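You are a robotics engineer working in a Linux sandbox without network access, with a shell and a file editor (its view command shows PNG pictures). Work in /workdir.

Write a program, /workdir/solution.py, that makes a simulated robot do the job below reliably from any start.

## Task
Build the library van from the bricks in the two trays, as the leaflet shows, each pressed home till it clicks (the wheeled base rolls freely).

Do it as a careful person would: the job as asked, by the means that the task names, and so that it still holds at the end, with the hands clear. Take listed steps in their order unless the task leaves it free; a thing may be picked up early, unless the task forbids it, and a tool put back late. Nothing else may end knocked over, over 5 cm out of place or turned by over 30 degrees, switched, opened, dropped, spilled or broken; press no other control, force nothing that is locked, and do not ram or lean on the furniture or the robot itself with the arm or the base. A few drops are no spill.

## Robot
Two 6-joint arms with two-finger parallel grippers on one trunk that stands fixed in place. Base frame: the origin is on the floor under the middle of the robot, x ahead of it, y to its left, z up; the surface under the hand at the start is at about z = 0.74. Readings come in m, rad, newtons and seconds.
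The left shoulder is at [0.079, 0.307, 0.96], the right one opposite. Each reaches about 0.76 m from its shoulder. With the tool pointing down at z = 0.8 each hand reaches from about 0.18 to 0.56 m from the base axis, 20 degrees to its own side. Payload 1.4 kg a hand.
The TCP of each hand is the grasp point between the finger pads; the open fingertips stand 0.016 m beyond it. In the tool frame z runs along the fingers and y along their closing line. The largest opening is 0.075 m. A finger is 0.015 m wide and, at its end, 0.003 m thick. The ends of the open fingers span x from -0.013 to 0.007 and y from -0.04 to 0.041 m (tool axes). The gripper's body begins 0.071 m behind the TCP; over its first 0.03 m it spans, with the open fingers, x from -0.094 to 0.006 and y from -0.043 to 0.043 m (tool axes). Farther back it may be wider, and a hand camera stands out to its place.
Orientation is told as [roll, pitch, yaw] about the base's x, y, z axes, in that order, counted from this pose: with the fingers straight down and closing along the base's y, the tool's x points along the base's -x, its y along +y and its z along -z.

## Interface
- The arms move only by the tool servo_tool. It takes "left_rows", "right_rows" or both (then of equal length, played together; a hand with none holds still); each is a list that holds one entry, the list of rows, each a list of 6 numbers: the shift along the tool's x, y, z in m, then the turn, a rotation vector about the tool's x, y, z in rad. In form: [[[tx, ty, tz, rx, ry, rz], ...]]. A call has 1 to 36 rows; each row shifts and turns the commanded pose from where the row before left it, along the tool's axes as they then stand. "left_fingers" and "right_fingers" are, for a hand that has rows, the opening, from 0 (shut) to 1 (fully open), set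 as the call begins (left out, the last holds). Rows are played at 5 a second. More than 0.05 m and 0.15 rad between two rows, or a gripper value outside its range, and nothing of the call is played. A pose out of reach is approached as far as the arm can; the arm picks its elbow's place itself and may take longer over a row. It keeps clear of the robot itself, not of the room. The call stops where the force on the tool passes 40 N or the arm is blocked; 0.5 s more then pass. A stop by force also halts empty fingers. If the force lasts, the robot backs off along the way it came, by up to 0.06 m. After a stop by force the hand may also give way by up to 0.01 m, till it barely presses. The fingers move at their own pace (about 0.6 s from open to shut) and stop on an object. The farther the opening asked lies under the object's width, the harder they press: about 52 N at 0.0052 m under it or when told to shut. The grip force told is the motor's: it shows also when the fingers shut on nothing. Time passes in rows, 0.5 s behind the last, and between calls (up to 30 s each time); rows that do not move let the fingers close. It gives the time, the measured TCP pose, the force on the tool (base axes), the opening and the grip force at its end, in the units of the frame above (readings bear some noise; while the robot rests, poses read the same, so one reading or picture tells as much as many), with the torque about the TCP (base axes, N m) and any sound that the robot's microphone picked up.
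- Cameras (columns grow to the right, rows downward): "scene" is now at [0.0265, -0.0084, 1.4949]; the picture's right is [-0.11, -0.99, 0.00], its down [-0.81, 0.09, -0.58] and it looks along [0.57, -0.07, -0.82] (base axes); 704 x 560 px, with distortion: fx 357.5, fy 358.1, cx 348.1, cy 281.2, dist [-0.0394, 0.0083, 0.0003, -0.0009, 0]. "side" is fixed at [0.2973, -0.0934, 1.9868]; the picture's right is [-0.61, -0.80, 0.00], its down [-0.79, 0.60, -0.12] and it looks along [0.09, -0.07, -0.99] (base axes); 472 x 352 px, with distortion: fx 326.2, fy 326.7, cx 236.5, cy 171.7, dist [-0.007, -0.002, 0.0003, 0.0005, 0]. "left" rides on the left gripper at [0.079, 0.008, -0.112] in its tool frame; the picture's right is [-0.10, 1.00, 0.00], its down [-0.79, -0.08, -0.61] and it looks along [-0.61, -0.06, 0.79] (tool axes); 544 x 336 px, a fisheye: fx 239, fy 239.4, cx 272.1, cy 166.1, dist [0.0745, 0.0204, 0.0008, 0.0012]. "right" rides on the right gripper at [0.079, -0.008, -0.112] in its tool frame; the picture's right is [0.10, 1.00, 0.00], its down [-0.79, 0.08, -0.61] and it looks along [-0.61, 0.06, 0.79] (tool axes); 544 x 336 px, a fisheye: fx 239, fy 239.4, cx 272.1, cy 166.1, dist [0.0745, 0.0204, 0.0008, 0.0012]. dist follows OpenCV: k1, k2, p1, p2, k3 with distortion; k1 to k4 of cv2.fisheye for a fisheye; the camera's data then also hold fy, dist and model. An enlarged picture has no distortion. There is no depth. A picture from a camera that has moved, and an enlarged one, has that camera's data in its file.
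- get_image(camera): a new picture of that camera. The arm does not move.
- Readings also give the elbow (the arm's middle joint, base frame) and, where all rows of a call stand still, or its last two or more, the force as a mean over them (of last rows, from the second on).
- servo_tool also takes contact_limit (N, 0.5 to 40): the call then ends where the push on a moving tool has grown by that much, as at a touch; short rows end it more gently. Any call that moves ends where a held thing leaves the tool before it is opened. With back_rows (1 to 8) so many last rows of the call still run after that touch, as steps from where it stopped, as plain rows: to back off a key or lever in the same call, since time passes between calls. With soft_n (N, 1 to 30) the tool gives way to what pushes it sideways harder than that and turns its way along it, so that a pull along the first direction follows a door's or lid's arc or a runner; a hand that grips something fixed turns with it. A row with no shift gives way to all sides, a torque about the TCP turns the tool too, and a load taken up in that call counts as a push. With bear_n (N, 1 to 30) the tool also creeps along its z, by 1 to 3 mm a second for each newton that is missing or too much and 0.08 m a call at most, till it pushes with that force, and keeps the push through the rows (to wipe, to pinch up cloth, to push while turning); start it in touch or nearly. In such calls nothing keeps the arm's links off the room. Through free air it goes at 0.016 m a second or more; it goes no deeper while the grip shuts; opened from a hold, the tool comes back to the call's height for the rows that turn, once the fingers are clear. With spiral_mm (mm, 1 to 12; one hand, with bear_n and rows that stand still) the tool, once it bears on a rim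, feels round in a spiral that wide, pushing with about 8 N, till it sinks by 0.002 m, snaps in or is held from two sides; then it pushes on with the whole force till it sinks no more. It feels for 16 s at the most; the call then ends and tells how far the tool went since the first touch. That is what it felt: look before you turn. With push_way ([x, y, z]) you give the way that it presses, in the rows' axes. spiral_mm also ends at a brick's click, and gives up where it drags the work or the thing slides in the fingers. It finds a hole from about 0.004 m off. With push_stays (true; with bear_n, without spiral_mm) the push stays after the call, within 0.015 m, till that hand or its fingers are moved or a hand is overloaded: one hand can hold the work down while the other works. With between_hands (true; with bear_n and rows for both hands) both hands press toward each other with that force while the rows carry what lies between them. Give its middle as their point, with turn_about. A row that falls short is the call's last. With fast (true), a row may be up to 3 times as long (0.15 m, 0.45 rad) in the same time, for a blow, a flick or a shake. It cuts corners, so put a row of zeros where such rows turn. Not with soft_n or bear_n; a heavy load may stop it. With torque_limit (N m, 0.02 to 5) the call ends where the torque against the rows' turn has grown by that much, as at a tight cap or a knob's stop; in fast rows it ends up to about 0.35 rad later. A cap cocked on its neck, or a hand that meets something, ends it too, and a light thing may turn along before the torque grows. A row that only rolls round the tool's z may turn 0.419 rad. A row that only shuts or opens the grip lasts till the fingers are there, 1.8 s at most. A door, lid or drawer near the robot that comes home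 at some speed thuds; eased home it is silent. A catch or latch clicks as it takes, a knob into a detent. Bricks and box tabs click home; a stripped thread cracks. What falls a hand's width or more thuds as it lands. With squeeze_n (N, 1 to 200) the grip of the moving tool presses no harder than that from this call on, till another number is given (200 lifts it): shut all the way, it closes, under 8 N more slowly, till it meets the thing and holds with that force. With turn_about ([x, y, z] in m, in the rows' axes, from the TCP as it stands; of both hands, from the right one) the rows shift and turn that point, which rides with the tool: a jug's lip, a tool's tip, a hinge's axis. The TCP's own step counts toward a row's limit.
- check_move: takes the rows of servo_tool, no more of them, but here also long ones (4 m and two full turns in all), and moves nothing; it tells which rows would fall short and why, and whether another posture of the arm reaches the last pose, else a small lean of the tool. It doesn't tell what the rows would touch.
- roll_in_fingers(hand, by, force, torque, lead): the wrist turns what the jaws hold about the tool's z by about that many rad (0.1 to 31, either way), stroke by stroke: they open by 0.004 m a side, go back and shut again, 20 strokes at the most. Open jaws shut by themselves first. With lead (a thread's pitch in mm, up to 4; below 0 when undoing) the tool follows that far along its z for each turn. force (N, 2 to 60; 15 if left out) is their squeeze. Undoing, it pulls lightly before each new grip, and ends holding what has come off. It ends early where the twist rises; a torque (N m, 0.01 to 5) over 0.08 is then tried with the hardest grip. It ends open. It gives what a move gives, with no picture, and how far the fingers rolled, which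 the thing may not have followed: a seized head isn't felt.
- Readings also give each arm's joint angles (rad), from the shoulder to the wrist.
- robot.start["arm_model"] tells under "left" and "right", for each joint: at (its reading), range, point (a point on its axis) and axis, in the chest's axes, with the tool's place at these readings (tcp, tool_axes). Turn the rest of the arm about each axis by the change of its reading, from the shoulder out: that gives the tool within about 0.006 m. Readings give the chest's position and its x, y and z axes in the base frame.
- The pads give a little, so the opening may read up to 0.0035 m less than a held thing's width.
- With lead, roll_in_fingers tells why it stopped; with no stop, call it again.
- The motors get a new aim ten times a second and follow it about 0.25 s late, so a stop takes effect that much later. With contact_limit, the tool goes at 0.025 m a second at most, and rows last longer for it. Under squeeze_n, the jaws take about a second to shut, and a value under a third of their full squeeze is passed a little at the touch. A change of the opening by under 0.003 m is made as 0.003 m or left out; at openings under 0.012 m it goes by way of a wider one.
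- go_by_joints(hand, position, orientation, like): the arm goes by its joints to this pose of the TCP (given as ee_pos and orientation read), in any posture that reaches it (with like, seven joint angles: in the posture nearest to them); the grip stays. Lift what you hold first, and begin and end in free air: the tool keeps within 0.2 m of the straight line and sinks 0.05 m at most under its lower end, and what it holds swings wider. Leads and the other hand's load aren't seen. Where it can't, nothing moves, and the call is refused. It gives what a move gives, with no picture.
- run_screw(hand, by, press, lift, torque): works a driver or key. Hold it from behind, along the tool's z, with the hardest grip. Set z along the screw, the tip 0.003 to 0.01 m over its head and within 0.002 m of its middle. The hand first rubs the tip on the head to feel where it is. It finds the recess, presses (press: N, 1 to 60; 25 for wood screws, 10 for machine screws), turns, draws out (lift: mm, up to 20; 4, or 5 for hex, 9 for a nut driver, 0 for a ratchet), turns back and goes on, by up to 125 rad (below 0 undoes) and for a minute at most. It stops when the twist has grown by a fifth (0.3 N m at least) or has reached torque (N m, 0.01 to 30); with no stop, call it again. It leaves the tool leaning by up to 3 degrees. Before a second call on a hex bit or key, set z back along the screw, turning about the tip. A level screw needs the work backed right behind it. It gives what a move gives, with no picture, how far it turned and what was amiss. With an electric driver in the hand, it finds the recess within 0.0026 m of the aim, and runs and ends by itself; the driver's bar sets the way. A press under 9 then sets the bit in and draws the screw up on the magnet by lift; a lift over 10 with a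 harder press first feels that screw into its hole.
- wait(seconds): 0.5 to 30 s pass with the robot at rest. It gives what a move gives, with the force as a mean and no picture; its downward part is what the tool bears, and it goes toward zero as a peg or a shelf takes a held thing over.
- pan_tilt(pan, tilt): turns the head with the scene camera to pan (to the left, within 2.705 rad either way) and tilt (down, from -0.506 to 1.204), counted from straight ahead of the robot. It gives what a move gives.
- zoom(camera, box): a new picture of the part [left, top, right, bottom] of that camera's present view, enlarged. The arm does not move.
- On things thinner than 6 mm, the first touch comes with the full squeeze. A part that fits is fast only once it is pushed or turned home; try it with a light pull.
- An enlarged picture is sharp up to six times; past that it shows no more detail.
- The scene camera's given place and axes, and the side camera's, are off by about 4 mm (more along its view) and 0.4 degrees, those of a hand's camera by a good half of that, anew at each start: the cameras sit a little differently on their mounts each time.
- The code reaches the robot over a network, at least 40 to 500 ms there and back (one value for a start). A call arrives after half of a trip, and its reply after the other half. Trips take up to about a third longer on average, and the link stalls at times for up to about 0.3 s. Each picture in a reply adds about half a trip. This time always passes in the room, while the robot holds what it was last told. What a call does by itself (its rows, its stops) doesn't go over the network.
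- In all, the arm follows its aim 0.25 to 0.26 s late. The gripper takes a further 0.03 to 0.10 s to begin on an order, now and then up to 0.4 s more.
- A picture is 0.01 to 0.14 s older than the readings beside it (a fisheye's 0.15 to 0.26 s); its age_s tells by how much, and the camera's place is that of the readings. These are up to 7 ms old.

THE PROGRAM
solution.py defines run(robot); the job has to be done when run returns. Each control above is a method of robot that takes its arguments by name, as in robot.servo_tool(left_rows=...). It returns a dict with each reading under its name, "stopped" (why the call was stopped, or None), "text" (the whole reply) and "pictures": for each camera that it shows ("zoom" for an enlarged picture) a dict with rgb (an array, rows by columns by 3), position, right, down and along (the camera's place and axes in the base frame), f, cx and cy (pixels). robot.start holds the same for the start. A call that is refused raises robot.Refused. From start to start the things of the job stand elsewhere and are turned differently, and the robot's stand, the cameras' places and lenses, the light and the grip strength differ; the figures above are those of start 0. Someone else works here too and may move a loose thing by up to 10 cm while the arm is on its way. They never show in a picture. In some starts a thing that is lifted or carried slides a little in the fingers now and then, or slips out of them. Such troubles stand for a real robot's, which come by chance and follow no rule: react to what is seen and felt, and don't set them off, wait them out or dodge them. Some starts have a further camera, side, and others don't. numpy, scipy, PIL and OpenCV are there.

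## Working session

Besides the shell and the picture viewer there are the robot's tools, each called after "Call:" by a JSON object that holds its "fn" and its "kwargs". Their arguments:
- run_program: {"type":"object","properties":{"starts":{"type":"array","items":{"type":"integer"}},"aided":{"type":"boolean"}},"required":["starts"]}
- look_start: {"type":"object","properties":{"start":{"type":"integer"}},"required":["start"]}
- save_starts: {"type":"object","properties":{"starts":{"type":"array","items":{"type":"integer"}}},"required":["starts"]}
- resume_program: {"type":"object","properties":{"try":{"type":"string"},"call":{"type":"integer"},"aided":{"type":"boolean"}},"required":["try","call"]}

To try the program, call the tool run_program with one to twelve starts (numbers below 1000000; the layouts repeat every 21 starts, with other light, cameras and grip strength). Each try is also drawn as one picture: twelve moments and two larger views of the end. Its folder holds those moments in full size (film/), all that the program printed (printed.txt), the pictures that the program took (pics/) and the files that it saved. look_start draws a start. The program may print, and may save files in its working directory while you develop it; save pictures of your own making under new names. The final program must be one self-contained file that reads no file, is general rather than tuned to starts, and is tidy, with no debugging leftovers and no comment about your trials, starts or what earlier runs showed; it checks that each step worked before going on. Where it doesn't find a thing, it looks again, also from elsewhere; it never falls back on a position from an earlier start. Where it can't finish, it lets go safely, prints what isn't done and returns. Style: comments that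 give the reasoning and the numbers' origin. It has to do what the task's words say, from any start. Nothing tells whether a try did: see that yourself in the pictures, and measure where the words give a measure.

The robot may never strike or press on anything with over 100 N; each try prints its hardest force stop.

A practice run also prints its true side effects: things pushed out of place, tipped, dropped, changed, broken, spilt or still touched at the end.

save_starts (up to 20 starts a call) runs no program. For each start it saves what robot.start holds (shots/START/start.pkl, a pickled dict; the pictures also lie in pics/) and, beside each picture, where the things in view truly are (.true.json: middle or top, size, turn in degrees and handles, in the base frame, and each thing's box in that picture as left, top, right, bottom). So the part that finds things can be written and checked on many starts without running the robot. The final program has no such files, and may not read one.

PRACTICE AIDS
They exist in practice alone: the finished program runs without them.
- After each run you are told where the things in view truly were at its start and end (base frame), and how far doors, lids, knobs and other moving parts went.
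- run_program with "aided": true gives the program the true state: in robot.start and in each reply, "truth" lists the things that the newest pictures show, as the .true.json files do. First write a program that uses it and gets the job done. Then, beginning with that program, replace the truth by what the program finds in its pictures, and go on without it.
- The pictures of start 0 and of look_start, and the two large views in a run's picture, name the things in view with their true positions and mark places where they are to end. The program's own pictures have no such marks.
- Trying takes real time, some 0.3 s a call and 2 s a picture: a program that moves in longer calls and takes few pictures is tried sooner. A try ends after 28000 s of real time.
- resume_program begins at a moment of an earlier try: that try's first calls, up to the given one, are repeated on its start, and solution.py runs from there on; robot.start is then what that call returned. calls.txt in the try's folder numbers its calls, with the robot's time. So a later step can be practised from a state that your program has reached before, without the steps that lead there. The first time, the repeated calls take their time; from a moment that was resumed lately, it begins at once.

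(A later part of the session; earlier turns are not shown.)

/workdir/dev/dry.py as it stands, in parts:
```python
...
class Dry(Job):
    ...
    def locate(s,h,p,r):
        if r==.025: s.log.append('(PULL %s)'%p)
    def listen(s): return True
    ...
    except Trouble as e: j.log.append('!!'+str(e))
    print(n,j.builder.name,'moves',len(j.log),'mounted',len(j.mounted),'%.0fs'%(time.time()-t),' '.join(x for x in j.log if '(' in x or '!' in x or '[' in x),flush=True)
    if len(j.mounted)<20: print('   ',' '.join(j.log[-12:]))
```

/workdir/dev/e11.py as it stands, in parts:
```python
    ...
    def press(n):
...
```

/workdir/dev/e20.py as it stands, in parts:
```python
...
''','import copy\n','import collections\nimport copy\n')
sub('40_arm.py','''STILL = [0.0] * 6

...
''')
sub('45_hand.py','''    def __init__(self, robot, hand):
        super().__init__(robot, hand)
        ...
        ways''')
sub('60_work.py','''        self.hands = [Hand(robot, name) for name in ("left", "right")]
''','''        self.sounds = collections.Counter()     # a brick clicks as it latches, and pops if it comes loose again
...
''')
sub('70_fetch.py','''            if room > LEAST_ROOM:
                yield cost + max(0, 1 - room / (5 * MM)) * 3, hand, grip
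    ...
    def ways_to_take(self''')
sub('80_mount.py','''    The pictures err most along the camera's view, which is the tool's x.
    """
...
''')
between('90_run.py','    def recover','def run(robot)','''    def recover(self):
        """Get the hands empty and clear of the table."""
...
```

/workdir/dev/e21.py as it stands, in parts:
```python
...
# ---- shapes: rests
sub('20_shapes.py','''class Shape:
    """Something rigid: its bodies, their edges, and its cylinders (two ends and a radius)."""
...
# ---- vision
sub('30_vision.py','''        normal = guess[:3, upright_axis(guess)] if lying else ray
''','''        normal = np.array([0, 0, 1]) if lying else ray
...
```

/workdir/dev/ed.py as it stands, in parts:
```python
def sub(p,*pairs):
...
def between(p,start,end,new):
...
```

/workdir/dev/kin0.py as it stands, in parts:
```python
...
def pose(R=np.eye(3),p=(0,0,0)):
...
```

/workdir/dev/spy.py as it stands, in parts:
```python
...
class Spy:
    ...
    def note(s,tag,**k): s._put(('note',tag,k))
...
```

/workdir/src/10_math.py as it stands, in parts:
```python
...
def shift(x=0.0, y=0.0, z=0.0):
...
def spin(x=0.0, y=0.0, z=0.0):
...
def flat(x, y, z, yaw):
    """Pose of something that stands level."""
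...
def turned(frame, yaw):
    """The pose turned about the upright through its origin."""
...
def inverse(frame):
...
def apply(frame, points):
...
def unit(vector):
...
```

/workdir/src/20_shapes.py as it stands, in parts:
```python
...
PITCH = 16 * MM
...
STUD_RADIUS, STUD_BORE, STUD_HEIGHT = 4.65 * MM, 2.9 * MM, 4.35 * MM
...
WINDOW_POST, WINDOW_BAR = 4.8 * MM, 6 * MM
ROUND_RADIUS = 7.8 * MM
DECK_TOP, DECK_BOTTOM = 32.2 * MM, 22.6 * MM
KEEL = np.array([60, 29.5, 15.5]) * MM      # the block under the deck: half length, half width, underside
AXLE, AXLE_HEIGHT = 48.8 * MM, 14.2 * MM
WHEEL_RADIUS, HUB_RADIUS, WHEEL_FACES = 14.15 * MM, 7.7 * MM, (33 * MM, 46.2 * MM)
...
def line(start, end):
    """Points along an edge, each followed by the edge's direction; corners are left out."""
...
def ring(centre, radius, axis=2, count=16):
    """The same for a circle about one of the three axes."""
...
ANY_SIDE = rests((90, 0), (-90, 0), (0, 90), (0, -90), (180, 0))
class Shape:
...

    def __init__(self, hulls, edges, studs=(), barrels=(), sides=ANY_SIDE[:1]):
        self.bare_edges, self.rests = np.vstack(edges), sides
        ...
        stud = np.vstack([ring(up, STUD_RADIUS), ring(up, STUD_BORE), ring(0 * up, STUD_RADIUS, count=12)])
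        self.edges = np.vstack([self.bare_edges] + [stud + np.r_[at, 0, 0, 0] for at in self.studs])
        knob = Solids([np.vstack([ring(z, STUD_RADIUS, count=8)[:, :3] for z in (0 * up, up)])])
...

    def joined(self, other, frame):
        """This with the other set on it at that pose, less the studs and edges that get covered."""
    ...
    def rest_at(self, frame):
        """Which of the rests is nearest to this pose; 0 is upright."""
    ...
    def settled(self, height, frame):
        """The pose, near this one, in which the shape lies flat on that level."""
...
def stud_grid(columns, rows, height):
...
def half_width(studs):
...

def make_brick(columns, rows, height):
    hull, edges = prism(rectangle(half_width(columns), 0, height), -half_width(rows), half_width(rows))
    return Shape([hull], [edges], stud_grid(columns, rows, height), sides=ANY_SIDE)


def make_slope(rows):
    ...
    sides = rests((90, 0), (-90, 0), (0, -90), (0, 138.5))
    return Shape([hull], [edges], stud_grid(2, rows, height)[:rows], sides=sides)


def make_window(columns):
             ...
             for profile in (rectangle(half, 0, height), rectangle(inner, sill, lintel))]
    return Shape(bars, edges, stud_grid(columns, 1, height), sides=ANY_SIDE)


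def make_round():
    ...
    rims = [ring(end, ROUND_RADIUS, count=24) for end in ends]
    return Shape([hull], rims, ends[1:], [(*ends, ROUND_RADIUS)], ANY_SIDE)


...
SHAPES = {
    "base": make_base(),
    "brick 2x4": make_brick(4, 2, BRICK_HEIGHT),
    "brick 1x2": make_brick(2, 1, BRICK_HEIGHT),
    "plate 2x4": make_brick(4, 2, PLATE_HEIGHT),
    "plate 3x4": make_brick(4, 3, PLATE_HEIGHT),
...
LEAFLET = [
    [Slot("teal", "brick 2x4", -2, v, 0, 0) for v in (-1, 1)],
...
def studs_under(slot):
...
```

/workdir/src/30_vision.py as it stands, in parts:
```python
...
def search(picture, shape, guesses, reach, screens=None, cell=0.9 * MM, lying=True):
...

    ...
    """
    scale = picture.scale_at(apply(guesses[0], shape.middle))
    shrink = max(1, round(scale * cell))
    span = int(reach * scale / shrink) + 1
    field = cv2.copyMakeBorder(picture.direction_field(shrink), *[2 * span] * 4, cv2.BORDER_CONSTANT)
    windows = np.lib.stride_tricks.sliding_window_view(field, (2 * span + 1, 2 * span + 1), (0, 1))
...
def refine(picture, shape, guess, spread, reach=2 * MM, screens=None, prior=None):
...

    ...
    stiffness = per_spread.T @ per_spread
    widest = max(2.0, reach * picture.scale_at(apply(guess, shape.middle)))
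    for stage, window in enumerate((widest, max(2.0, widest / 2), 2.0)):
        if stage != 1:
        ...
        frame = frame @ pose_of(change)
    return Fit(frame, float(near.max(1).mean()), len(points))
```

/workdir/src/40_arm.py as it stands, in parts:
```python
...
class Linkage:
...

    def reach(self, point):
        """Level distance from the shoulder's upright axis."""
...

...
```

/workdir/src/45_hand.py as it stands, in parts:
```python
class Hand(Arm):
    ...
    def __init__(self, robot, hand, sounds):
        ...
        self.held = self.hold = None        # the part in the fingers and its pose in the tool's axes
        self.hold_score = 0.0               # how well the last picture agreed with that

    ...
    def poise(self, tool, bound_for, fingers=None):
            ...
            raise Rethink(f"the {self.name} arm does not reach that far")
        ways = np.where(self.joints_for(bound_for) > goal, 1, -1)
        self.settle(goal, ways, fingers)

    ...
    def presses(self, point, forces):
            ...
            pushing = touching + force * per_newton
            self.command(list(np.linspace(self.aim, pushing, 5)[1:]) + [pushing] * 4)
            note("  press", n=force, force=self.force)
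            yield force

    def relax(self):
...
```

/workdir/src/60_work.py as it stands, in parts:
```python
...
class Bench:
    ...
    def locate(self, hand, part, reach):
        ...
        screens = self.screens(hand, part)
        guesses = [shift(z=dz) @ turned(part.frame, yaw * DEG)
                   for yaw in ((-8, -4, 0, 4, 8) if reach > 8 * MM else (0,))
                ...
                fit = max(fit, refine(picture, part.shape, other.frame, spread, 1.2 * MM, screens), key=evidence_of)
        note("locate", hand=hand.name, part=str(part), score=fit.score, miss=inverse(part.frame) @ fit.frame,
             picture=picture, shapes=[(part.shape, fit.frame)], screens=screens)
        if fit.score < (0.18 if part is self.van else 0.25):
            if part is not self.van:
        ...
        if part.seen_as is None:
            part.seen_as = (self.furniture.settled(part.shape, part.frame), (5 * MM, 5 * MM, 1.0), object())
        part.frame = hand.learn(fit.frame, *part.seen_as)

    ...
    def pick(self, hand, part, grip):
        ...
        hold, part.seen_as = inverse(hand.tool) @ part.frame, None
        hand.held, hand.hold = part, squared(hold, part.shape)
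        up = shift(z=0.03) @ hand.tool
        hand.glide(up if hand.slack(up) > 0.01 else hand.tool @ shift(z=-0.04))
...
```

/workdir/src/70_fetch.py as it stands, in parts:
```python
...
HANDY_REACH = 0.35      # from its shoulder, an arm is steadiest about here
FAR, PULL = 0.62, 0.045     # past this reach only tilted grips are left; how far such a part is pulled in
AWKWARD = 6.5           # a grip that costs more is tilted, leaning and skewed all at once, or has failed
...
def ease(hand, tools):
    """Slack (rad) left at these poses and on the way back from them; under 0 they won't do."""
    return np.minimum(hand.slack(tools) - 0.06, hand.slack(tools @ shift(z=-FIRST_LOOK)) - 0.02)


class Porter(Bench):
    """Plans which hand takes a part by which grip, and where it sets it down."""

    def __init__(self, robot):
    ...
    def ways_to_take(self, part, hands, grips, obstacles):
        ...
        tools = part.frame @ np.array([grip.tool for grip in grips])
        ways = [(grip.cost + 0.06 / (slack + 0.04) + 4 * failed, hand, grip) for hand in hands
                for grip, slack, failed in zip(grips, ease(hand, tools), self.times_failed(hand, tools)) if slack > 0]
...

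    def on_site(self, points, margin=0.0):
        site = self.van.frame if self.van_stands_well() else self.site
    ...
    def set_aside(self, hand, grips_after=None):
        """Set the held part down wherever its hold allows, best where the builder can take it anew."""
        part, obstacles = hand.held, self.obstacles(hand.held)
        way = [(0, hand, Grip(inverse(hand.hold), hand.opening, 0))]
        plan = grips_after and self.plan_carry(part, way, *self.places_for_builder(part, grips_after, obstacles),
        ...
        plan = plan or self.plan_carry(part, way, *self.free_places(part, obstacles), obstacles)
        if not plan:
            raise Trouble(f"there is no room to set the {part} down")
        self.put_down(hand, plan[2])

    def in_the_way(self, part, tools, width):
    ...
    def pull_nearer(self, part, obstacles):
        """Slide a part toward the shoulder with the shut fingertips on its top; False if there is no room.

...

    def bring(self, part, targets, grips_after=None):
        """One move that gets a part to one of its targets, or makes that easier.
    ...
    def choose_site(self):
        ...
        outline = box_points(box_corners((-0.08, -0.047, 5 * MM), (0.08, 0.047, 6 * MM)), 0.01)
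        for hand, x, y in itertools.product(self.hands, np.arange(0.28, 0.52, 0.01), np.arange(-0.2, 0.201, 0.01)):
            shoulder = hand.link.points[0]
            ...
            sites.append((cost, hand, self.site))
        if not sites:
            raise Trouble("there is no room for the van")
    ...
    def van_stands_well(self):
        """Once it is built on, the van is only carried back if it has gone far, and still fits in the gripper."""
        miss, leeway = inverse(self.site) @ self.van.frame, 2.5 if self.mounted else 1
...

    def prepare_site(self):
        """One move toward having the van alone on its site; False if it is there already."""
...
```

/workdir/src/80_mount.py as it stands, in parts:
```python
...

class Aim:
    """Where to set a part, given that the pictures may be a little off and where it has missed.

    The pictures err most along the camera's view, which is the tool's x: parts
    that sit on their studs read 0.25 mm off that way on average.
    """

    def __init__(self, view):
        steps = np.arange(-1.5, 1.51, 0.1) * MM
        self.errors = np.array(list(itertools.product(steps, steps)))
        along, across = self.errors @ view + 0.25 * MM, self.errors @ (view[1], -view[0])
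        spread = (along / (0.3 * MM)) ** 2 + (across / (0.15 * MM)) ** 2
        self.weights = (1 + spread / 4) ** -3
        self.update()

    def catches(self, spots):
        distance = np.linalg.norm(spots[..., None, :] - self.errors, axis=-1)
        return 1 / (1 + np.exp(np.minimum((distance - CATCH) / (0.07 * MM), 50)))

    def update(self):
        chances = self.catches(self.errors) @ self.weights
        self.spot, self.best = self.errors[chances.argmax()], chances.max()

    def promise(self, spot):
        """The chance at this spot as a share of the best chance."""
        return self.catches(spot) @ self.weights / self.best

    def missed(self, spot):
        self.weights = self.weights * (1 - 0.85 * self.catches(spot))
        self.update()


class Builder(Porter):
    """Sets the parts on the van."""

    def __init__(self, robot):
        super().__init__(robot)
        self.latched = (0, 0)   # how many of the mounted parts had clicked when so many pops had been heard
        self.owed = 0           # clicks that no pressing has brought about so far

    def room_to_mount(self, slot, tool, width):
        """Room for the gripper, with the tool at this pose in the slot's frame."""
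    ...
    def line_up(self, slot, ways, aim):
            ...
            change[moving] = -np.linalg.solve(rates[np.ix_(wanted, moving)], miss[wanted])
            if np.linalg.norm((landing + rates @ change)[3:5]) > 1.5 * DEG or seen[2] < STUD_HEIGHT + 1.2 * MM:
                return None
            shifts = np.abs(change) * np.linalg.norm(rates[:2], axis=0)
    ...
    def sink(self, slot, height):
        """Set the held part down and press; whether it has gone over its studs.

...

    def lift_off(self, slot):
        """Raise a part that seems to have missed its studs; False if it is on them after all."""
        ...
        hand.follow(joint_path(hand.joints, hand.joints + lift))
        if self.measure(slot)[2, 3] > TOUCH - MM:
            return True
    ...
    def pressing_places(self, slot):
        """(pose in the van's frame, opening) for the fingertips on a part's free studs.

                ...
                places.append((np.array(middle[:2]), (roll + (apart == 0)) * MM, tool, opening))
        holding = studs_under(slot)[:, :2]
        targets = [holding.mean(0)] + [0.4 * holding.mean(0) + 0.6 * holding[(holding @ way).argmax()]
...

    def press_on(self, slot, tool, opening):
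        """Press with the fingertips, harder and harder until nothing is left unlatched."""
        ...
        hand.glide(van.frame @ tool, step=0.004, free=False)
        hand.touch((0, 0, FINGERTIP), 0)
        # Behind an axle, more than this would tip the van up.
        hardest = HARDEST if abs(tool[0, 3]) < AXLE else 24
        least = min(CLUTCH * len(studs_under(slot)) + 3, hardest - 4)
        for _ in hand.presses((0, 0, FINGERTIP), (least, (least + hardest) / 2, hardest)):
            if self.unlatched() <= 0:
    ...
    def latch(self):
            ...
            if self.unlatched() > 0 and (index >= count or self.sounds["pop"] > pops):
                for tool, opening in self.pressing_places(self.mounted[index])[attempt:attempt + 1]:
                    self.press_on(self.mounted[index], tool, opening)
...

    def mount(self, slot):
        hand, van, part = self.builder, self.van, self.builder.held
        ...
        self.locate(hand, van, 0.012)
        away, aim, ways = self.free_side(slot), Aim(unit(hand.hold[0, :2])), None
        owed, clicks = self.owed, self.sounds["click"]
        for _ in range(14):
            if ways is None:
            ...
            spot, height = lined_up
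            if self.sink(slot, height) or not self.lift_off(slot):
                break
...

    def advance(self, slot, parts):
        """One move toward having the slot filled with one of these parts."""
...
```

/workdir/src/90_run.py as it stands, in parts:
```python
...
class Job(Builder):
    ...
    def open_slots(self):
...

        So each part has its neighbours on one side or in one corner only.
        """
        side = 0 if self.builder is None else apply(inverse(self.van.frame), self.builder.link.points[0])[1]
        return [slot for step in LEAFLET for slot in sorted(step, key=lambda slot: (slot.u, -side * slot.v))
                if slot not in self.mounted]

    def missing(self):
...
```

```bash
cd /workdir && cat > dev/e24.py <<'E'
from ed import *
# ---- shapes
sub('20_shapes.py',
'''ROUND_RADIUS = 7.8 * MM
''','''ROUND_RADIUS = 7.8 * MM
WALL, PIN_RADIUS, TUBE_RADIUS = 2.7 * MM, 3 * MM, 6.5 * MM      # in a part's underside
''',
'''barrels=(), sides=ANY_SIDE[:1]):''','''barrels=(), sides=ANY_SIDE[:1], hollow=()):''',
'''np.vstack([self.bare_edges] + [stud''','''np.vstack([self.bare_edges, *hollow] + [stud''',
'''def make_brick(columns, rows, height):''','''def underside(columns, rows):
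    """The inner edges of the walls, and of the pins or tubes that stand between the studs' places."""
    x, y = half_width(columns) - WALL, half_width(rows) - WALL
    corners = [(-x, -y, 0), (x, -y, 0), (x, y, 0), (-x, y, 0)]
    return [line(corners[i - 1], corners[i]) for i in range(4)] + [
        ring(np.array(at), radius, count=12) for at in stud_grid(columns - 1, max(1, rows - 1), 0)
        for radius in ((PIN_RADIUS,) if rows == 1 else (TUBE_RADIUS, STUD_RADIUS))]


def make_brick(columns, rows, height):''',
'''stud_grid(columns, rows, height), sides=ANY_SIDE)''','''stud_grid(columns, rows, height), (), ANY_SIDE, underside(columns, rows))''',
'''[:rows], sides=sides)''','''[:rows], (), sides, underside(2, rows))''',
'''stud_grid(columns, 1, height), sides=ANY_SIDE)''','''stud_grid(columns, 1, height), (), ANY_SIDE, underside(columns, 1))''',
'''[(*ends, ROUND_RADIUS)], ANY_SIDE)''','''[(*ends, ROUND_RADIUS)], ANY_SIDE, [ring(ends[0], STUD_RADIUS)])''')
# ---- vision
sub('30_vision.py',
'''    scale = picture.scale_at(apply(guesses[0], shape.middle))
    shrink''','''    scale = picture.scale_at(apply(guesses[0], shape.middle))
    if picture.f / scale < 0.03:    # at or behind the camera
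        return []
    shrink''',
'''    widest = max(2.0, reach * picture.scale_at(apply(guess, shape.middle)))
''','''    scale = picture.scale_at(apply(guess, shape.middle))
    widest = np.clip(reach * scale, 2, 60)
''',
'''    return Fit(frame, float(near.max(1).mean()), len(points))
''','''    # Points that fall together in the picture, as those of a face seen edge-on do, count as one.
    _, cell, crowd = np.unique(np.rint(pixels / (1.5 * MM * scale)) @ (1, 1j), return_inverse=True, return_counts=True)
    return Fit(frame, float(np.average(near.max(1), weights=1 / crowd[cell])), len(crowd))
''')
# ---- arm
sub('40_arm.py','''    def reach(self, point):''','''    def sway(self, joints):
        """How far the tool wanders by itself: an elbow that is bent by under 0.85 rad does not hold still."""
        return np.maximum(0, 0.85 - (joints[..., 2] - self.straight)) * 5 * MM

    def reach(self, point):''')
sub('45_hand.py',
'''        ways = np.where(self.joints_for(bound_for) > goal, 1, -1)
''','''        # A joint that has no part in it always comes from the same side, so that its play stays the same.
        ways = np.where(self.joints_for(bound_for) > goal - 0.002, 1, -1)
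''',
'''            self.command(list(np.linspace(self.aim, pushing, 5)[1:]) + [pushing] * 4)
            note("  press", n=force, force=self.force)
            yield force
''','''            with contextlib.suppress(Trouble):      # a part that snaps home can jolt the arm into a stop
                self.command(list(np.linspace(self.aim, pushing, 9)[1:]) + [pushing] * 4)
            note("  press", n=force, force=self.force)
            yield force
            if self.stopped:
                return
''',
'''        self.hold_score = 0.0 ''','''        self.taken_at = None                # the tool's pose when it took that part
        self.hold_score = 0.0 ''')
sub('45_hand.py','''# how well the last picture agreed with that''','''# how well the last picture agreed with the hold''')
# ---- work
between('60_work.py','''        guesses = [shift(z=dz) @ turned''','''        note("locate"''',
'''        # Sliding a guess over the picture keeps its size, so far moves along the view need their own guesses.
        along = unit((part.middle - picture.eye) * (1, 1, 0)) * reach
        guesses = [shift(*along * far + (0, 0, dz)) @ turned(part.frame, yaw * DEG)
                   for far in ((0, -0.8, 0.8) if reach > 0.02 else (0,))
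                   for yaw in ((-8, -4, 0, 4, 8) if reach > 8 * MM else (0,))
                   for dz in ((-0.01, 0, 0.01) if rough else (-0.003, 0, 0.003))]
        spread = [0.01] * 3 + [0.1] * 3 if rough or part.perched else lying_spread(0.005, 0.005, 0.02, 0.1)
        fits = [refine(picture, part.shape, guess, spread, 3 * MM, screens)
                for _, guess in search(picture, part.shape, guesses, reach, screens)[:4]]
        fit = max(fits, key=lambda fit: fit.score, default=Fit(part.frame))
        fit = refine(picture, part.shape, fit.frame, spread, 1.2 * MM, screens)
        if part is not self.van and reach > 8 * MM and fit.score < 0.42:
            # A fair fit scores more. The part may have been turned or, less likely, lie on another side.
            others = [refine(picture, part.shape, other.frame, spread, 1.2 * MM, screens)
                      for other in self.matches_in(picture, part, part.middle, part.bottom, screens)[:3]]
            fit = max([fit] + [other for other in others if other.score > 0.33],
                      key=lambda fit: evidence_of(fit) * (2 if part.shape.rest_at(fit.frame) == part.rest else 1))
''')
sub('60_work.py','''             picture=picture, shapes=[(part.shape, fit.frame)], screens=screens)
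        if fit.score < (0.18''','''             picture=picture, shapes=[(part.shape, fit.frame)], screens=screens, keep=(part.colour, part.kind, part.frame, reach, rough, screens.hulls, len(self.mounted)))
        if fit.score < (0.18''',
'''        hand.held, hand.hold = part, squared(hold, part.shape)
''','''        hand.held, hand.hold, hand.taken_at = part, squared(hold, part.shape), hand.tool
''')
# ---- fetch
between('70_fetch.py','''    return np.minimum(hand.slack(tools) - 0.06''','''

class Porter''','''    joints = hand.joints_for(tools)
    slack = np.minimum(hand.link.slack(joints) - 0.06, hand.slack(tools @ shift(z=-FIRST_LOOK)) - 0.02)
    # Where an upright tool would sway, a tilted one has to do: that brings the wrist nearer.
    return np.where((tools[..., 2, 2] < -0.99) & (hand.link.sway(joints) > 1.2 * MM), -1, slack)
''')
sub('70_fetch.py',
'''FAR, PULL =''','''STEADY_REACH = 0.41     # with the van's middle farther out, the arm sways over its far side
FAR, PULL =''')
between('70_fetch.py','''        ways = [(grip.cost + 0.06 / (slack''','''    def on_site''',
'''        sways, failures = ({hand: values for hand, values in zip(hands, column)} for column in ((), ()))
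''')
between('70_fetch.py','''        sways, failures = (''','''    def on_site''',
'''        ways = [(grip.cost + 0.06 / (slack + 0.04) + sway / MM + 4 * failed, hand, grip, sway) for hand in hands
                for grip, slack, sway, failed in zip(grips, ease(hand, tools), hand.link.sway(hand.joints_for(tools)),
                                                     self.times_failed(hand, tools)) if slack > 0]
        for cost, hand, grip, sway in sorted(ways, key=lambda way: way[0])[:250]:
            room = self.opening_for(part.frame @ grip.tool, grip.width, obstacles)[1]
            if room > LEAST_ROOM:
                yield cost + max(0, 1 - (room - sway) / (5 * MM)) * 3, hand, grip

''')
between('70_fetch.py','''        """Slide a part toward the shoulder''','''    def bring(''',
'''        """Hook a stud with the fingertips and slide the part toward the shoulder; False if that can't be done.

        Over the part the tool can tilt more than beside it, and so it reaches farther.
        """
        hand, fork = self.nearest_hand(part), 4 * MM    # opened this far, the tips centre on the stud
        outward = unit((part.middle - hand.link.points[0]) * (1, 1, 0))
        pull = shift(*-PULL * outward)
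        if (part.rest or part.kind.startswith("window")
                or obstacles.distance(apply(pull @ part.frame, part.shape.corners)).min() < 0):
            return False    # it would roll, tip over or get caught
        # Pulled by a near stud in line with its middle, it follows without turning much.
        stud = min(apply(part.frame, part.shape.studs),
                   key=lambda stud: abs(np.cross(stud - part.middle, outward)[2]) + 0.5 * stud @ outward)
        for beyond, tilt in itertools.product((8 * MM, 2 * MM), (40, 44, 48, 52, 55)):
            tool = pose(pointing(math.atan2(outward[1], outward[0]), tilt * DEG), stud + beyond * outward)
            tool = tool @ shift(x=-FINGER_FRONT, z=-FINGERTIP)
            if ease(hand, shift(*3 * MM * outward) @ tool) > 0 and obstacles.room(tool, fork) > LEAST_ROOM:
                break
        else:
            return False
        note("PULL", hand=hand.name, part=str(part), beyond=beyond, tilt=tilt)
        on_part = inverse(part.frame) @ tool
        self.travel(hand, hand.joints_for(shift(z=0.015) @ tool @ shift(z=-0.04)), FULL_OPENING)
        for reach in (0.015, 5 * MM):
            self.locate(hand, part, reach)
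            hand.glide(shift(z=0.015) @ part.frame @ on_part @ shift(z=-0.01))
        hand.set_fingers(fork)
        tool = part.frame @ on_part
        hand.glide(shift(z=0.012) @ tool)
        tool = shift(z=-2 * MM) @ tool      # so that the tips bear lightly on the top
        hand.glide(tool, step=0.003, free=False)
        note("  on it", miss=inverse(tool) @ hand.tool, force=hand.force)
        hand.glide(shift(*-(PULL + beyond - STUD_RADIUS) * outward) @ tool, step=0.004, free=False)
        note("  pulled", miss=inverse(pull @ tool) @ hand.tool, force=hand.force)
        hand.glide(shift(z=0.03) @ hand.tool)
        hand.set_fingers(FULL_OPENING)
        # It is looked for halfway, as it may have come all the way or not at all.
        part.frame, part.seen_as = shift(*-PULL / 2 * outward) @ part.frame, None
        self.locate(hand, part, 0.03)
        return True

''')
sub('60_work.py','''            part.seen_as = (self.furniture.settled(part.shape, part.frame), (5 * MM, 5 * MM, 1.0), object())''',
'''            vagueness = (0.03 if reach > 0.025 else 5 * MM,) * 2 + (1.0,)
            part.seen_as = (self.furniture.settled(part.shape, part.frame), vagueness, object())''')
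between('70_fetch.py','''        for hand, x, y in itertools.product(self.hands''','''        if not sites''',
'''        for hand, x, y in itertools.product(self.hands, np.arange(0.28, 0.52, 0.01), np.arange(-0.4, 0.401, 0.01)):
            shoulder, reach = hand.link.points[0], hand.link.reach(np.array([x, y, 0]))
            level = furniture.level((x, y))
            self.site = flat(x, y, level, math.atan2(y - shoulder[1], x - shoulder[0]) + math.pi / 2)
            points = apply(self.site, outline)
            if (not 0.3 < reach < 0.47 or points[:, 0].min() < furniture.front + 0.02
                    or fixed.distance(points).min() < 5 * MM):
                continue
            # Parts on the site or out of this hand's reach cost a move each, and the middle is
            # needed for handing parts over. A tray only serves if the free table is too far off.
            moves = self.on_site(loose, 0.015).sum() + 0.5 * (hand.link.reach(loose) > 0.47).sum()
            cost = ((reach - HANDY_REACH) / 0.04) ** 2 + 0.6 * moves - min(y * np.sign(shoulder[1]), 0.2) / 0.03
            sites.append((cost + 10 * (level > TABLE) + 20 * (reach > STEADY_REACH), hand, self.site))
''')
between('70_fetch.py','''        """Once it is built on, the van''','''    def prepare_site''',
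'''        """Once it is built on, the van is only carried back if it has gone far or to the table's edge,
        and if it still fits in the gripper."""
        miss, leeway = inverse(self.site) @ self.van.frame, 2.5 if self.mounted else 1
        wheels = apply(self.van.frame, [(x, y * WHEEL_FACES[1], 0) for x in (-AXLE, AXLE) for y in (-1, 1)])
        return (np.abs([miss[0, 3] / 0.025, miss[1, 3] / 0.015, miss[1, 0] / math.sin(9 * DEG)]).max() < leeway
                and wheels[:, 0].min() > self.furniture.front + 3 * MM or self.van.shape.high[2] > 0.102)

''')
sub('70_fetch.py','''        if not plan:
            raise Trouble(f"there is no room to set the {part} down")
        self.put_down(hand, plan[2])
''','''        self.put_down(hand, plan[2] if plan else hand.taken_at @ hand.hold)
''',
'''        """Set the held part down wherever its hold allows, best where the builder can take it anew."""
''','''        """Set the held part down: best where the builder can take it anew, at worst where it came from."""
''',
'''Grip(inverse(hand.hold), hand.opening, 0)''','''Grip(inverse(hand.hold), min(hand.opening, 4 * PITCH), 0)''')
# ---- mount
between('80_mount.py','''class Aim:''','''class Builder''','''class Aim:
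    """Where to set a part, given that the pictures may be a little off and where it has missed.

    An outline reads a hair too small, so a part seems farther from the camera
    than it is: too low, and off along the view, which is the tool's x. Parts that sit on
    their studs read 1 mm off that way if they are one stud long, and 0.3 mm if four.
    """

    ERRORS = np.array(list(itertools.product(np.arange(-1.8, 1.81, 0.1) * MM, repeat=2)))

    def __init__(self, kind, view):
        self.view, self.misses = view, []
        studs = 2 * SHAPES[kind].high[:2].max() / PITCH
        self.update((0.25 + 0.7 / studs ** 2) * MM)

    def catches(self, spots):
        distance = np.linalg.norm(spots[..., None, :] - self.ERRORS, axis=-1)
        return 1 / (1 + np.exp(np.minimum((distance - CATCH) / (0.07 * MM), 50)))

    def update(self, bias):
        along, across = self.ERRORS @ self.view + bias, self.ERRORS @ (self.view[1], -self.view[0])
        self.weights = (1 + ((along / (0.27 * MM)) ** 2 + (across / (0.15 * MM)) ** 2) / 4) ** -3
        for spot in self.misses:
            self.weights *= 1 - 0.85 * self.catches(spot)
        chances = [self.catches(spot) @ self.weights for spot in self.ERRORS]
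        self.spot, self.best = self.ERRORS[np.argmax(chances)], max(chances)

    def promise(self, spot):
        """The chance at this spot as a share of the best chance."""
        return self.catches(spot) @ self.weights / self.best

    def missed(self, spot, height):
        """A part on top of its studs is 4.05 mm up, so the height that it reads tells how far off it is seen."""
        self.misses.append(spot)
        self.update(np.clip(0.35 * MM + 0.55 * (4.05 * MM - height), 0, 1.25 * MM))


''')
sub('80_mount.py','''        self.owed = 0           # clicks that no pressing has brought about so far
''','''        self.owed = 0           # clicks that no pressing has brought about so far
        self.clicks_before = 0  # the newest part went on
''',
'''            if np.linalg.norm((landing + rates @ change)[3:5]) > 1.5 * DEG or seen[2] < STUD_HEIGHT + 1.2 * MM:
''','''            if (np.linalg.norm((landing + rates @ change)[3:5]) > 1.5 * DEG
                    or not 1.2 * MM < seen[2] - STUD_HEIGHT < 3 * HOVER):
''')
between('80_mount.py','''        """Set the held part down and press;''','''    def lift_off''',
'''        """Set the held part down and press. Gives the height at which it stays if it misses its studs, else None.

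        A part that has found them yields to about 2.4 mm over its seat and then
        drops; one that has missed them stays at about 4 mm. Small parts can read
        up to 2 mm low, so only the drop counts while there is force to spare.
        """
        hand, least, clicks = self.builder, CLUTCH * len(studs_under(slot)) + 3, self.sounds["click"]
        hand.touch(hand.hold[:3, 3], height - 3 * MM)
        for force in hand.presses(hand.hold[:3, 3], sorted({min(least * more, HARDEST) for more in (1, 1.5, 2.2)})):
            height = self.height_of(slot)
            if height < 1.2 * MM or height > 3.3 * MM or self.sounds["click"] > clicks:
                break
        hand.relax()
        # The arm has sprung back, so the van's place is read anew, which also gives a second opinion.
        down = self.height_of(slot) < 3.3 * MM and height < (2.8 if force == HARDEST else 1.5) * MM
        return None if down or self.sounds["click"] > clicks and not self.owed else height

    def height_of(self, slot):
        """Of a part on its slot. One that can't be made out counts as down, as lifting it might lift the van."""
        try:
            return self.measure(slot)[2, 3]
        except Trouble:
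            return 0.0

''')
sub('80_mount.py','''        if self.measure(slot)[2, 3] > TOUCH - MM:''','''        if self.height_of(slot) > TOUCH - MM:''')
between('80_mount.py','''        """(pose in the van's frame, opening) for''','''        holding = studs_under''',
'''        """How the fingertips can press on a part's free studs: the tool's pose in the van's frame,
        the opening, and the tool's point that pushes.

        First over the middle of the studs that hold the part, then toward their corners.
        A push behind the rear axle would tip the van up and shoot it forward. There one
        tip pushes, and the other waits a millimetre over the studs three rows ahead.
        """
        hand, van, high, places = self.builder, self.van, SHAPES[slot.kind].high, []
        obstacles = Obstacles(van.shape.solids)
        studs = apply(inverse(slot.frame), van.shape.studs) + (0, 0, STUD_HEIGHT)
        studs = studs[np.abs(studs[:, 2] - high[2]) < MM]
        own = studs[(np.abs(studs) < high + MM).all(1)]
        middles = sorted({tuple(((a + b) / 2).round(4)) for a in own for b in own})
        stances = np.array([(-0.5, 0.5), (0, 0), (0, 3), (-3, 0)]) * PITCH      # of the two tips
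        for middle, yaw, stance in itertools.product(middles, range(0, 360, 90), stances):
            axes, aside = pose(pointing(yaw * DEG), middle), stance.mean()
            # A tip lies across one stud, or bridges the gap between two.
            tips = [apply(inverse(axes), studs)[:, :2] - (0, y) for y in stance]
            tips = [near[(np.abs(near) < (9 * MM, MM)).all(1), 0] for near in tips]
            between_axles = np.abs(apply(slot.frame @ axes, [(0, y, 0) for y in stance])[:, 0]) < AXLE - 5 * MM
            if not between_axles.any() or not all(len(near) and abs(near.mean()) < MM for near in tips):
                continue
            tool = slot.frame @ axes @ spin(x=-1.2 * DEG * np.sign(aside)) @ shift(y=aside, z=-FINGERTIP)
            opening = max(0, np.ptp(stance) - FINGER[0, 1])
            if hand.slack(van.frame @ tool) > 0.08 and obstacles.room(tool @ shift(z=-3 * MM), opening, 0) > 2 * MM:
                roll = abs(hand.joints_for(van.frame @ tool)[5] - hand.joints[5])
                places.append((np.array(middle[:2]), (roll + (opening == 0)) * MM + abs(aside),
                               tool, opening, (0, -aside, FINGERTIP)))
''')
sub('80_mount.py','''    def press_on(self, slot, tool, opening):''','''    def press_on(self, slot, tool, opening, point):''',
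'''        hand.touch((0, 0, FINGERTIP), 0)
        # Behind an axle, more than this would tip the van up.
        hardest = HARDEST if abs(tool[0, 3]) < AXLE else 24
''','''        hand.touch(point, 0)
        # Behind the axle the wrist also has to keep the van from rolling out from under it.
        hardest = HARDEST if abs(apply(tool, point)[0]) < AXLE - 5 * MM else 24
''','''hand.presses((0, 0, FINGERTIP), (least''','''hand.presses(point, (least''')
between('80_mount.py','''                for tool, opening in self.pressing_places''','''    def mount(''',
'''                for place in self.pressing_places(self.mounted[index])[attempt:attempt + 1]:
                    self.press_on(self.mounted[index], *place)
        note("LATCHED", left=self.unlatched())
        if self.latched[0] < len(self.mounted) and self.sounds["click"] == self.clicks_before:
            # The newest part has not clicked at all, so it only lies there and has to go on anew.
            slot = self.mounted.pop()
            self.parts.append(Part(slot.colour, slot.kind, self.van.frame @ slot.frame @ shift(z=TOUCH)))
            self.van.shape = SHAPES["base"]
            for slot in self.mounted:
                self.van.shape = self.van.shape.joined(SHAPES[slot.kind], slot.frame)
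        self.latched, self.owed = (len(self.mounted), self.sounds["pop"]), self.owed + self.unlatched()

''')
sub('80_mount.py','''Aim(unit(hand.hold[0, :2])), None
        owed, clicks = self.owed, self.sounds["click"]
''','''Aim(slot.kind, unit(hand.hold[0, :2])), None
        self.clicks_before = self.sounds["click"]
''')
between('80_mount.py','''            if self.sink(slot, height) or''','''    def advance(''',
'''            height = self.sink(slot, height)
            if height is None or not self.lift_off(slot):
                break
            note("MISSED", spot=spot * 1e3)
            aim.missed(spot, height)
        else:
            raise Trouble(f"the {part} does not find its studs")
        note("SEATED", spot=spot * 1e3, view=hand.hold[0, :2])
        self.parts.remove(part)
        self.mounted.append(slot)
        van.shape = van.shape.joined(part.shape, slot.frame)
        self.let_go(hand, hand.opening + 8 * MM)
        self.locate(hand, van, 8 * MM)
        self.latch()

''')
sub('90_run.py','''        So each part has its neighbours on one side or in one corner only.
''','''        So each part has its neighbours on one side or in one corner only. What stands
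        behind the rear axle comes last, as pressing on it needs studs of the same height ahead.
''','''key=lambda slot: (slot.u, -side * slot.v))
                if slot''','''key=lambda slot: (slot.u <= -3, slot.u, -side * slot.v))
                if slot''')
sub('90_run.py','''        return [slot for step in LEAFLET for slot in sorted(step, key=lambda slot: (slot.u <= -3, slot.u, -side * slot.v))
                if slot not in self.mounted]''','''        return [slot for step in LEAFLET
                for slot in sorted(step, key=lambda slot: (slot.u <= -3, slot.u, -side * slot.v))
                if slot not in self.mounted]''')
E
cd dev && python e24.py && cd .. && sed -i 's/if r==.025/if r==.03/; s/^        if r==.03: s.log.append(.(PULL %s).%p)/        if r==.03: s.log.append("(PULL %s)"%p);p.frame=shift(*-PULL\/2*unit((p.middle-h.link.points[0])*(1,1,0)))@p.frame/' dev/dry.py && sed -i "s/print(n,j.builder.name,/print(n,j.builder.name,j.site[:3,3],'%.3f'%j.builder.link.reach(j.site[:3,3]),/" dev/dry.py && (python dev/dry.py 0 1 2 3 5 6 7 8 25 > /tmp/d1.txt 2>&1 & python dev/dry.py 31 32 33 35 36 37 38 39 40 > /tmp/d2.txt 2>&1; wait; cat /tmp/d1.txt /tmp/d2.txt)
```

```text
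0 right [ 0.39 -0.16  0.74] 0.358 moves 36 mounted 20 37s R:blbae(3.6 r0.59)> R:tep24(2.5 r0.40)* R:tep24(2.8 r0.42)*
1 right [ 0.39 -0.16  0.74] 0.358 moves 35 mounted 20 25s L:yeb12(3.5 r0.65)> R:tep24(2.5 r0.38)* R:tep24(2.8 r0.42)*
2 left [0.36 0.06 0.74] 0.384 moves 34 mounted 20 35s L:yeb12(2.7 r0.47)* L:tep24(2.5 r0.36)* L:tep24(2.8 r0.36)*
3 right [ 0.36 -0.12  0.74] 0.350 moves 35 mounted 20 35s R:tep24(2.5 r0.40)* R:tep24(2.8 r0.40)*
5 left [0.4  0.12 0.74] 0.385 moves 34 mounted 20 28s L:tep24(2.5 r0.36)* L:tep24(2.8 r0.46)*
6 left [0.4  0.12 0.74] 0.385 moves 38 mounted 20 35s (PULL teal brick 2x4) (PULL teal brick 2x4) L:teb24(3.2 r0.61)> L:reb12(3.5 r0.63)> L:tep24(2.5 r0.39)* L:tep24(2.8 r0.33)*
7 right [ 0.37 -0.19  0.74] 0.329 moves 34 mounted 20 26s L:yeb12(3.6 r0.57)> R:tep24(2.5 r0.40)* R:tep24(2.8 r0.39)*
8 right [ 0.46  -0.27   0.746] 0.401 moves 39 mounted 20 18s R:blbae(3.2 r0.60)> L:whw14(6.7 r0.70)> R:tep24(2.5 r0.41)* L:tep24(3.6 r0.56)> R:tep24(2.8 r0.42)*
25 right [ 0.38 -0.14  0.74] 0.358 moves 36 mounted 20 37s R:tep24(2.5 r0.38)* R:tep24(2.8 r0.40)*
31 left [0.39 0.12 0.74] 0.376 moves 38 mounted 20 34s R:teb24(2.5 r0.52)> (PULL teal slope 2x4) (PULL purple brick 1x2) L:tep24(2.5 r0.37)* L:tep24(2.8 r0.49)* L:yes22(4.0 r0.63)>
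32 right [ 0.34 -0.17  0.74] 0.309 moves 35 mounted 20 41s L:blb12(3.6 r0.37)> R:tep24(2.5 r0.38)* R:tep24(2.8 r0.38)*
33 right [ 0.39 -0.12  0.74] 0.376 moves 36 mounted 20 29s R:blbae(3.6 r0.60)> R:tep24(2.5 r0.38)* R:tep24(2.8 r0.48)*
35 right [ 0.39 -0.15  0.74] 0.362 moves 37 mounted 20 42s R:tep24(2.5 r0.43)* R:tep24(2.8 r0.37)*
36 left [0.36 0.08 0.74] 0.372 moves 36 mounted 20 33s L:tep24(2.5 r0.32)* L:tep24(2.8 r0.35)*
37 right [ 0.39 -0.17  0.74] 0.355 moves 36 mounted 20 26s R:tep24(2.5 r0.45)* R:tep24(2.8 r0.51)*
38 left [0.35 0.07 0.74] 0.370 moves 36 mounted 20 29s L:tep24(2.5 r0.36)* L:tep24(2.8 r0.36)*
39 left [0.35 0.12 0.74] 0.341 moves 33 mounted 20 33s L:tep24(2.5 r0.39)* L:tep24(2.8 r0.39)*
40 right [ 0.4  -0.16  0.74] 0.368 moves 38 mounted 20 32s R:tep24(2.5 r0.40)* R:tep24(2.8 r0.38)*
```

```bash
cd /workdir && ls && ls src dev && wc -l src/*.py && cat dev/go.py && cat dev/lib.py && df -h /workdir | tail -1
```

```text
dev
pics
runs
shots
solution.py
src
start0
dev:
__pycache__
a10.py
a11.py
a12.py
a13.py
a2.py
a3.py
a4.py
a5.py
a6.py
a7.py
a8.py
a9.py
b3.png
b5.png
bias.py
c1.pkl
c1.py
c2.py
c3.pkl
c3.py
c4.py
c5.py
c6.py
c7.py
dry.py
e1.py
e10.py
e11.py
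e12.py
e13.py
e14.py
e15.py
e16.py
e17.py
e18.py
e19.py
e2.py
e20.py
e21.py
e22.py
e23.py
e24.py
e3.py
e4.py
e5.py
e6.py
e7.py
e8.py
e9.py
ed.py
f1.py
f2.py
go.py
gox.py
h.py
j1.py
j2.py
j3.py
k1.py
kin0.py
lib.py
m1.png
m2.png
mont.py
p1.py
plot.py
pr.py
q1.py
r9.py
s1.py
s2.py
s3.py
slides.py
spy.py
src_v1
src_v2
src_v3
surveys
t1.py
t10.py
t11.py
t12.py
t2.py
t3.py
t4.py
t5.py
t6.py
t7.py
t8.py
t9.py
util.py
x1.py

src:
10_math.py
20_shapes.py
25_gripper.py
30_vision.py
35_survey.py
40_arm.py
45_hand.py
50_plan.py
60_work.py
70_fetch.py
80_mount.py
90_run.py
    97 src/10_math.py
   292 src/20_shapes.py
    34 src/25_gripper.py
   198 src/30_vision.py
   383 src/35_survey.py
   225 src/40_arm.py
   158 src/45_hand.py
   131 src/50_plan.py
   237 src/60_work.py
   274 src/70_fetch.py
   363 src/80_mount.py
   168 src/90_run.py
  2560 total
import sys
# usage: go.py stop_after [try call start]
stop=sys.argv[1]
body="Job(robot)" if len(sys.argv)<3 else f"restore(robot,'/workdir/runs/{sys.argv[2]}/ck/{int(sys.argv[3]):04d}.pkl',{sys.argv[2].split('start')[1]})"
open('/workdir/solution.py','w').write(f'''import os;os.environ["OMP_NUM_THREADS"]=os.environ["OPENBLAS_NUM_THREADS"]="1"
import sys; sys.path.insert(0,'/workdir/dev')
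from lib import *
from spy import Spy
def run(robot):
    cv2.setNumThreads(1)
    robot=Spy(robot);SPY[0]=robot;STOP_AFTER[0]={stop}
    try: {body}.work()
    except Enough: pass
''')
import glob as _g
for _f in sorted(_g.glob('/workdir/src/*.py')): exec(compile(open(_f).read(),_f,'exec'))
np.set_printoptions(precision=3,suppress=True,linewidth=170)
import os as _os
_N=[0];SPY=[None];VERBOSE=[True]
def _ts(T):
    t=twist_of(T);return '['+' '.join('%.1f'%v for v in np.r_[t[:3]*1e3,t[3:]/DEG])+']'
def note(tag,picture=None,shapes=(),screens=None,keep=None,**k):
    n=SPY[0].n if SPY[0] else 0
    if keep is not None:
        with open('keep.pkl','ab') as o: _pk.dump(dict(n=n,tag=tag,keep=keep,k=k,camera=picture.camera,frames=[f for _,f in shapes]),o)
    def f(v):
        if isinstance(v,np.ndarray): return _ts(v) if v.shape==(4,4) else '['+' '.join('%.3g'%x for x in v.ravel())+']'
        return '%.3g'%v if isinstance(v,float) else str(v)
    with open('notes.txt','a') as o: print(n,tag,*[f'{a}={f(v)}' for a,v in k.items()],file=o)
    if picture is not None:
        _os.makedirs('fits',exist_ok=True);im=picture.rgb[:,:,::-1].copy()
        for i,(shape,frame) in enumerate(shapes):
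            e=visible_edges(picture,shape,frame,screens[i] if isinstance(screens,list) else screens)
            for u in picture.project(apply(frame,e[:,:3]))[0]:
                if abs(u).max()<5000: cv2.circle(im,(int(u[0]*16),int(u[1]*16)),12,[(0,0,255),(255,0,255),(255,100,0)][i%3],-1,cv2.LINE_AA,4)
        for c,w in(((255,255,255),3),((0,0,0),1)): cv2.putText(im,f'{n} {tag}',(4,16),0,.55,c,w,cv2.LINE_AA)
        _N[0]+=1;cv2.imwrite(f'fits/{n:04d}.jpg',im,[cv2.IMWRITE_JPEG_QUALITY,80])
import pickle as _pk,time as _time
STOP_AFTER=[99];T0=_time.time()
class Enough(Exception): pass
_SLOTS=[s for st in LEAFLET for s in st]
def checkpoint(job):
    n=SPY[0].n;_os.makedirs('ck',exist_ok=True)
    idx=lambda p: None if p is None else job.parts.index(p)
    S=dict(hands=[{k:v for k,v in h.__dict__.items() if k not in('robot','held','sounds','link')} for h in job.hands],held=[idx(h.held) for h in job.hands],
        parts=job.parts,van=idx(job.van),furniture=job.furniture,mounted=[_SLOTS.index(s) for s in job.mounted],site=job.site,builder=job.builder and job.hands.index(job.builder),n=n,
        rest={k:v for k,v in job.__dict__.items() if k not in('robot','hands','parts','van','furniture','mounted','site','builder','failures')})
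    _pk.dump(S,open(f'ck/{n:04d}.pkl','wb'));note('ck',real=int(_time.time()-T0),cpu=int(_time.process_time()),mounted=len(job.mounted))
    if len(job.mounted)>=STOP_AFTER[0]: raise Enough()
def restore(robot,path,start):
    S=_pk.load(open(path,'rb'));robot.start=_pk.load(open(f'/workdir/shots/{start%21}/start.pkl','rb'))
    job=Job(robot);job.parts=S['parts'];job.van=job.parts[S['van']];job.furniture=S['furniture'];job.mounted=[_SLOTS[i] for i in S['mounted']];job.site=S['site']
    for h,d,i in zip(job.hands,S['hands'],S['held']): d.pop('link',0);h.__dict__.update(d);h.held=None if i is None else job.parts[i]
    for p in job.parts: p.shape=SHAPES[p.kind]
    for s in job.mounted: job.van.shape=job.van.shape.joined(SHAPES[s.kind],s.frame)
    job.builder=None if S['builder'] is None else job.hands[S['builder']];job.__dict__.update(S['rest']);robot.n=S['n']
    if 'sounds' not in S['rest']: job.sounds['click']=len(job.mounted);job.latched=(len(job.mounted),0)
    for h in job.hands: h.sounds=job.sounds
    return job
/dev/vda        252G  2.8G   79G   4% /
```

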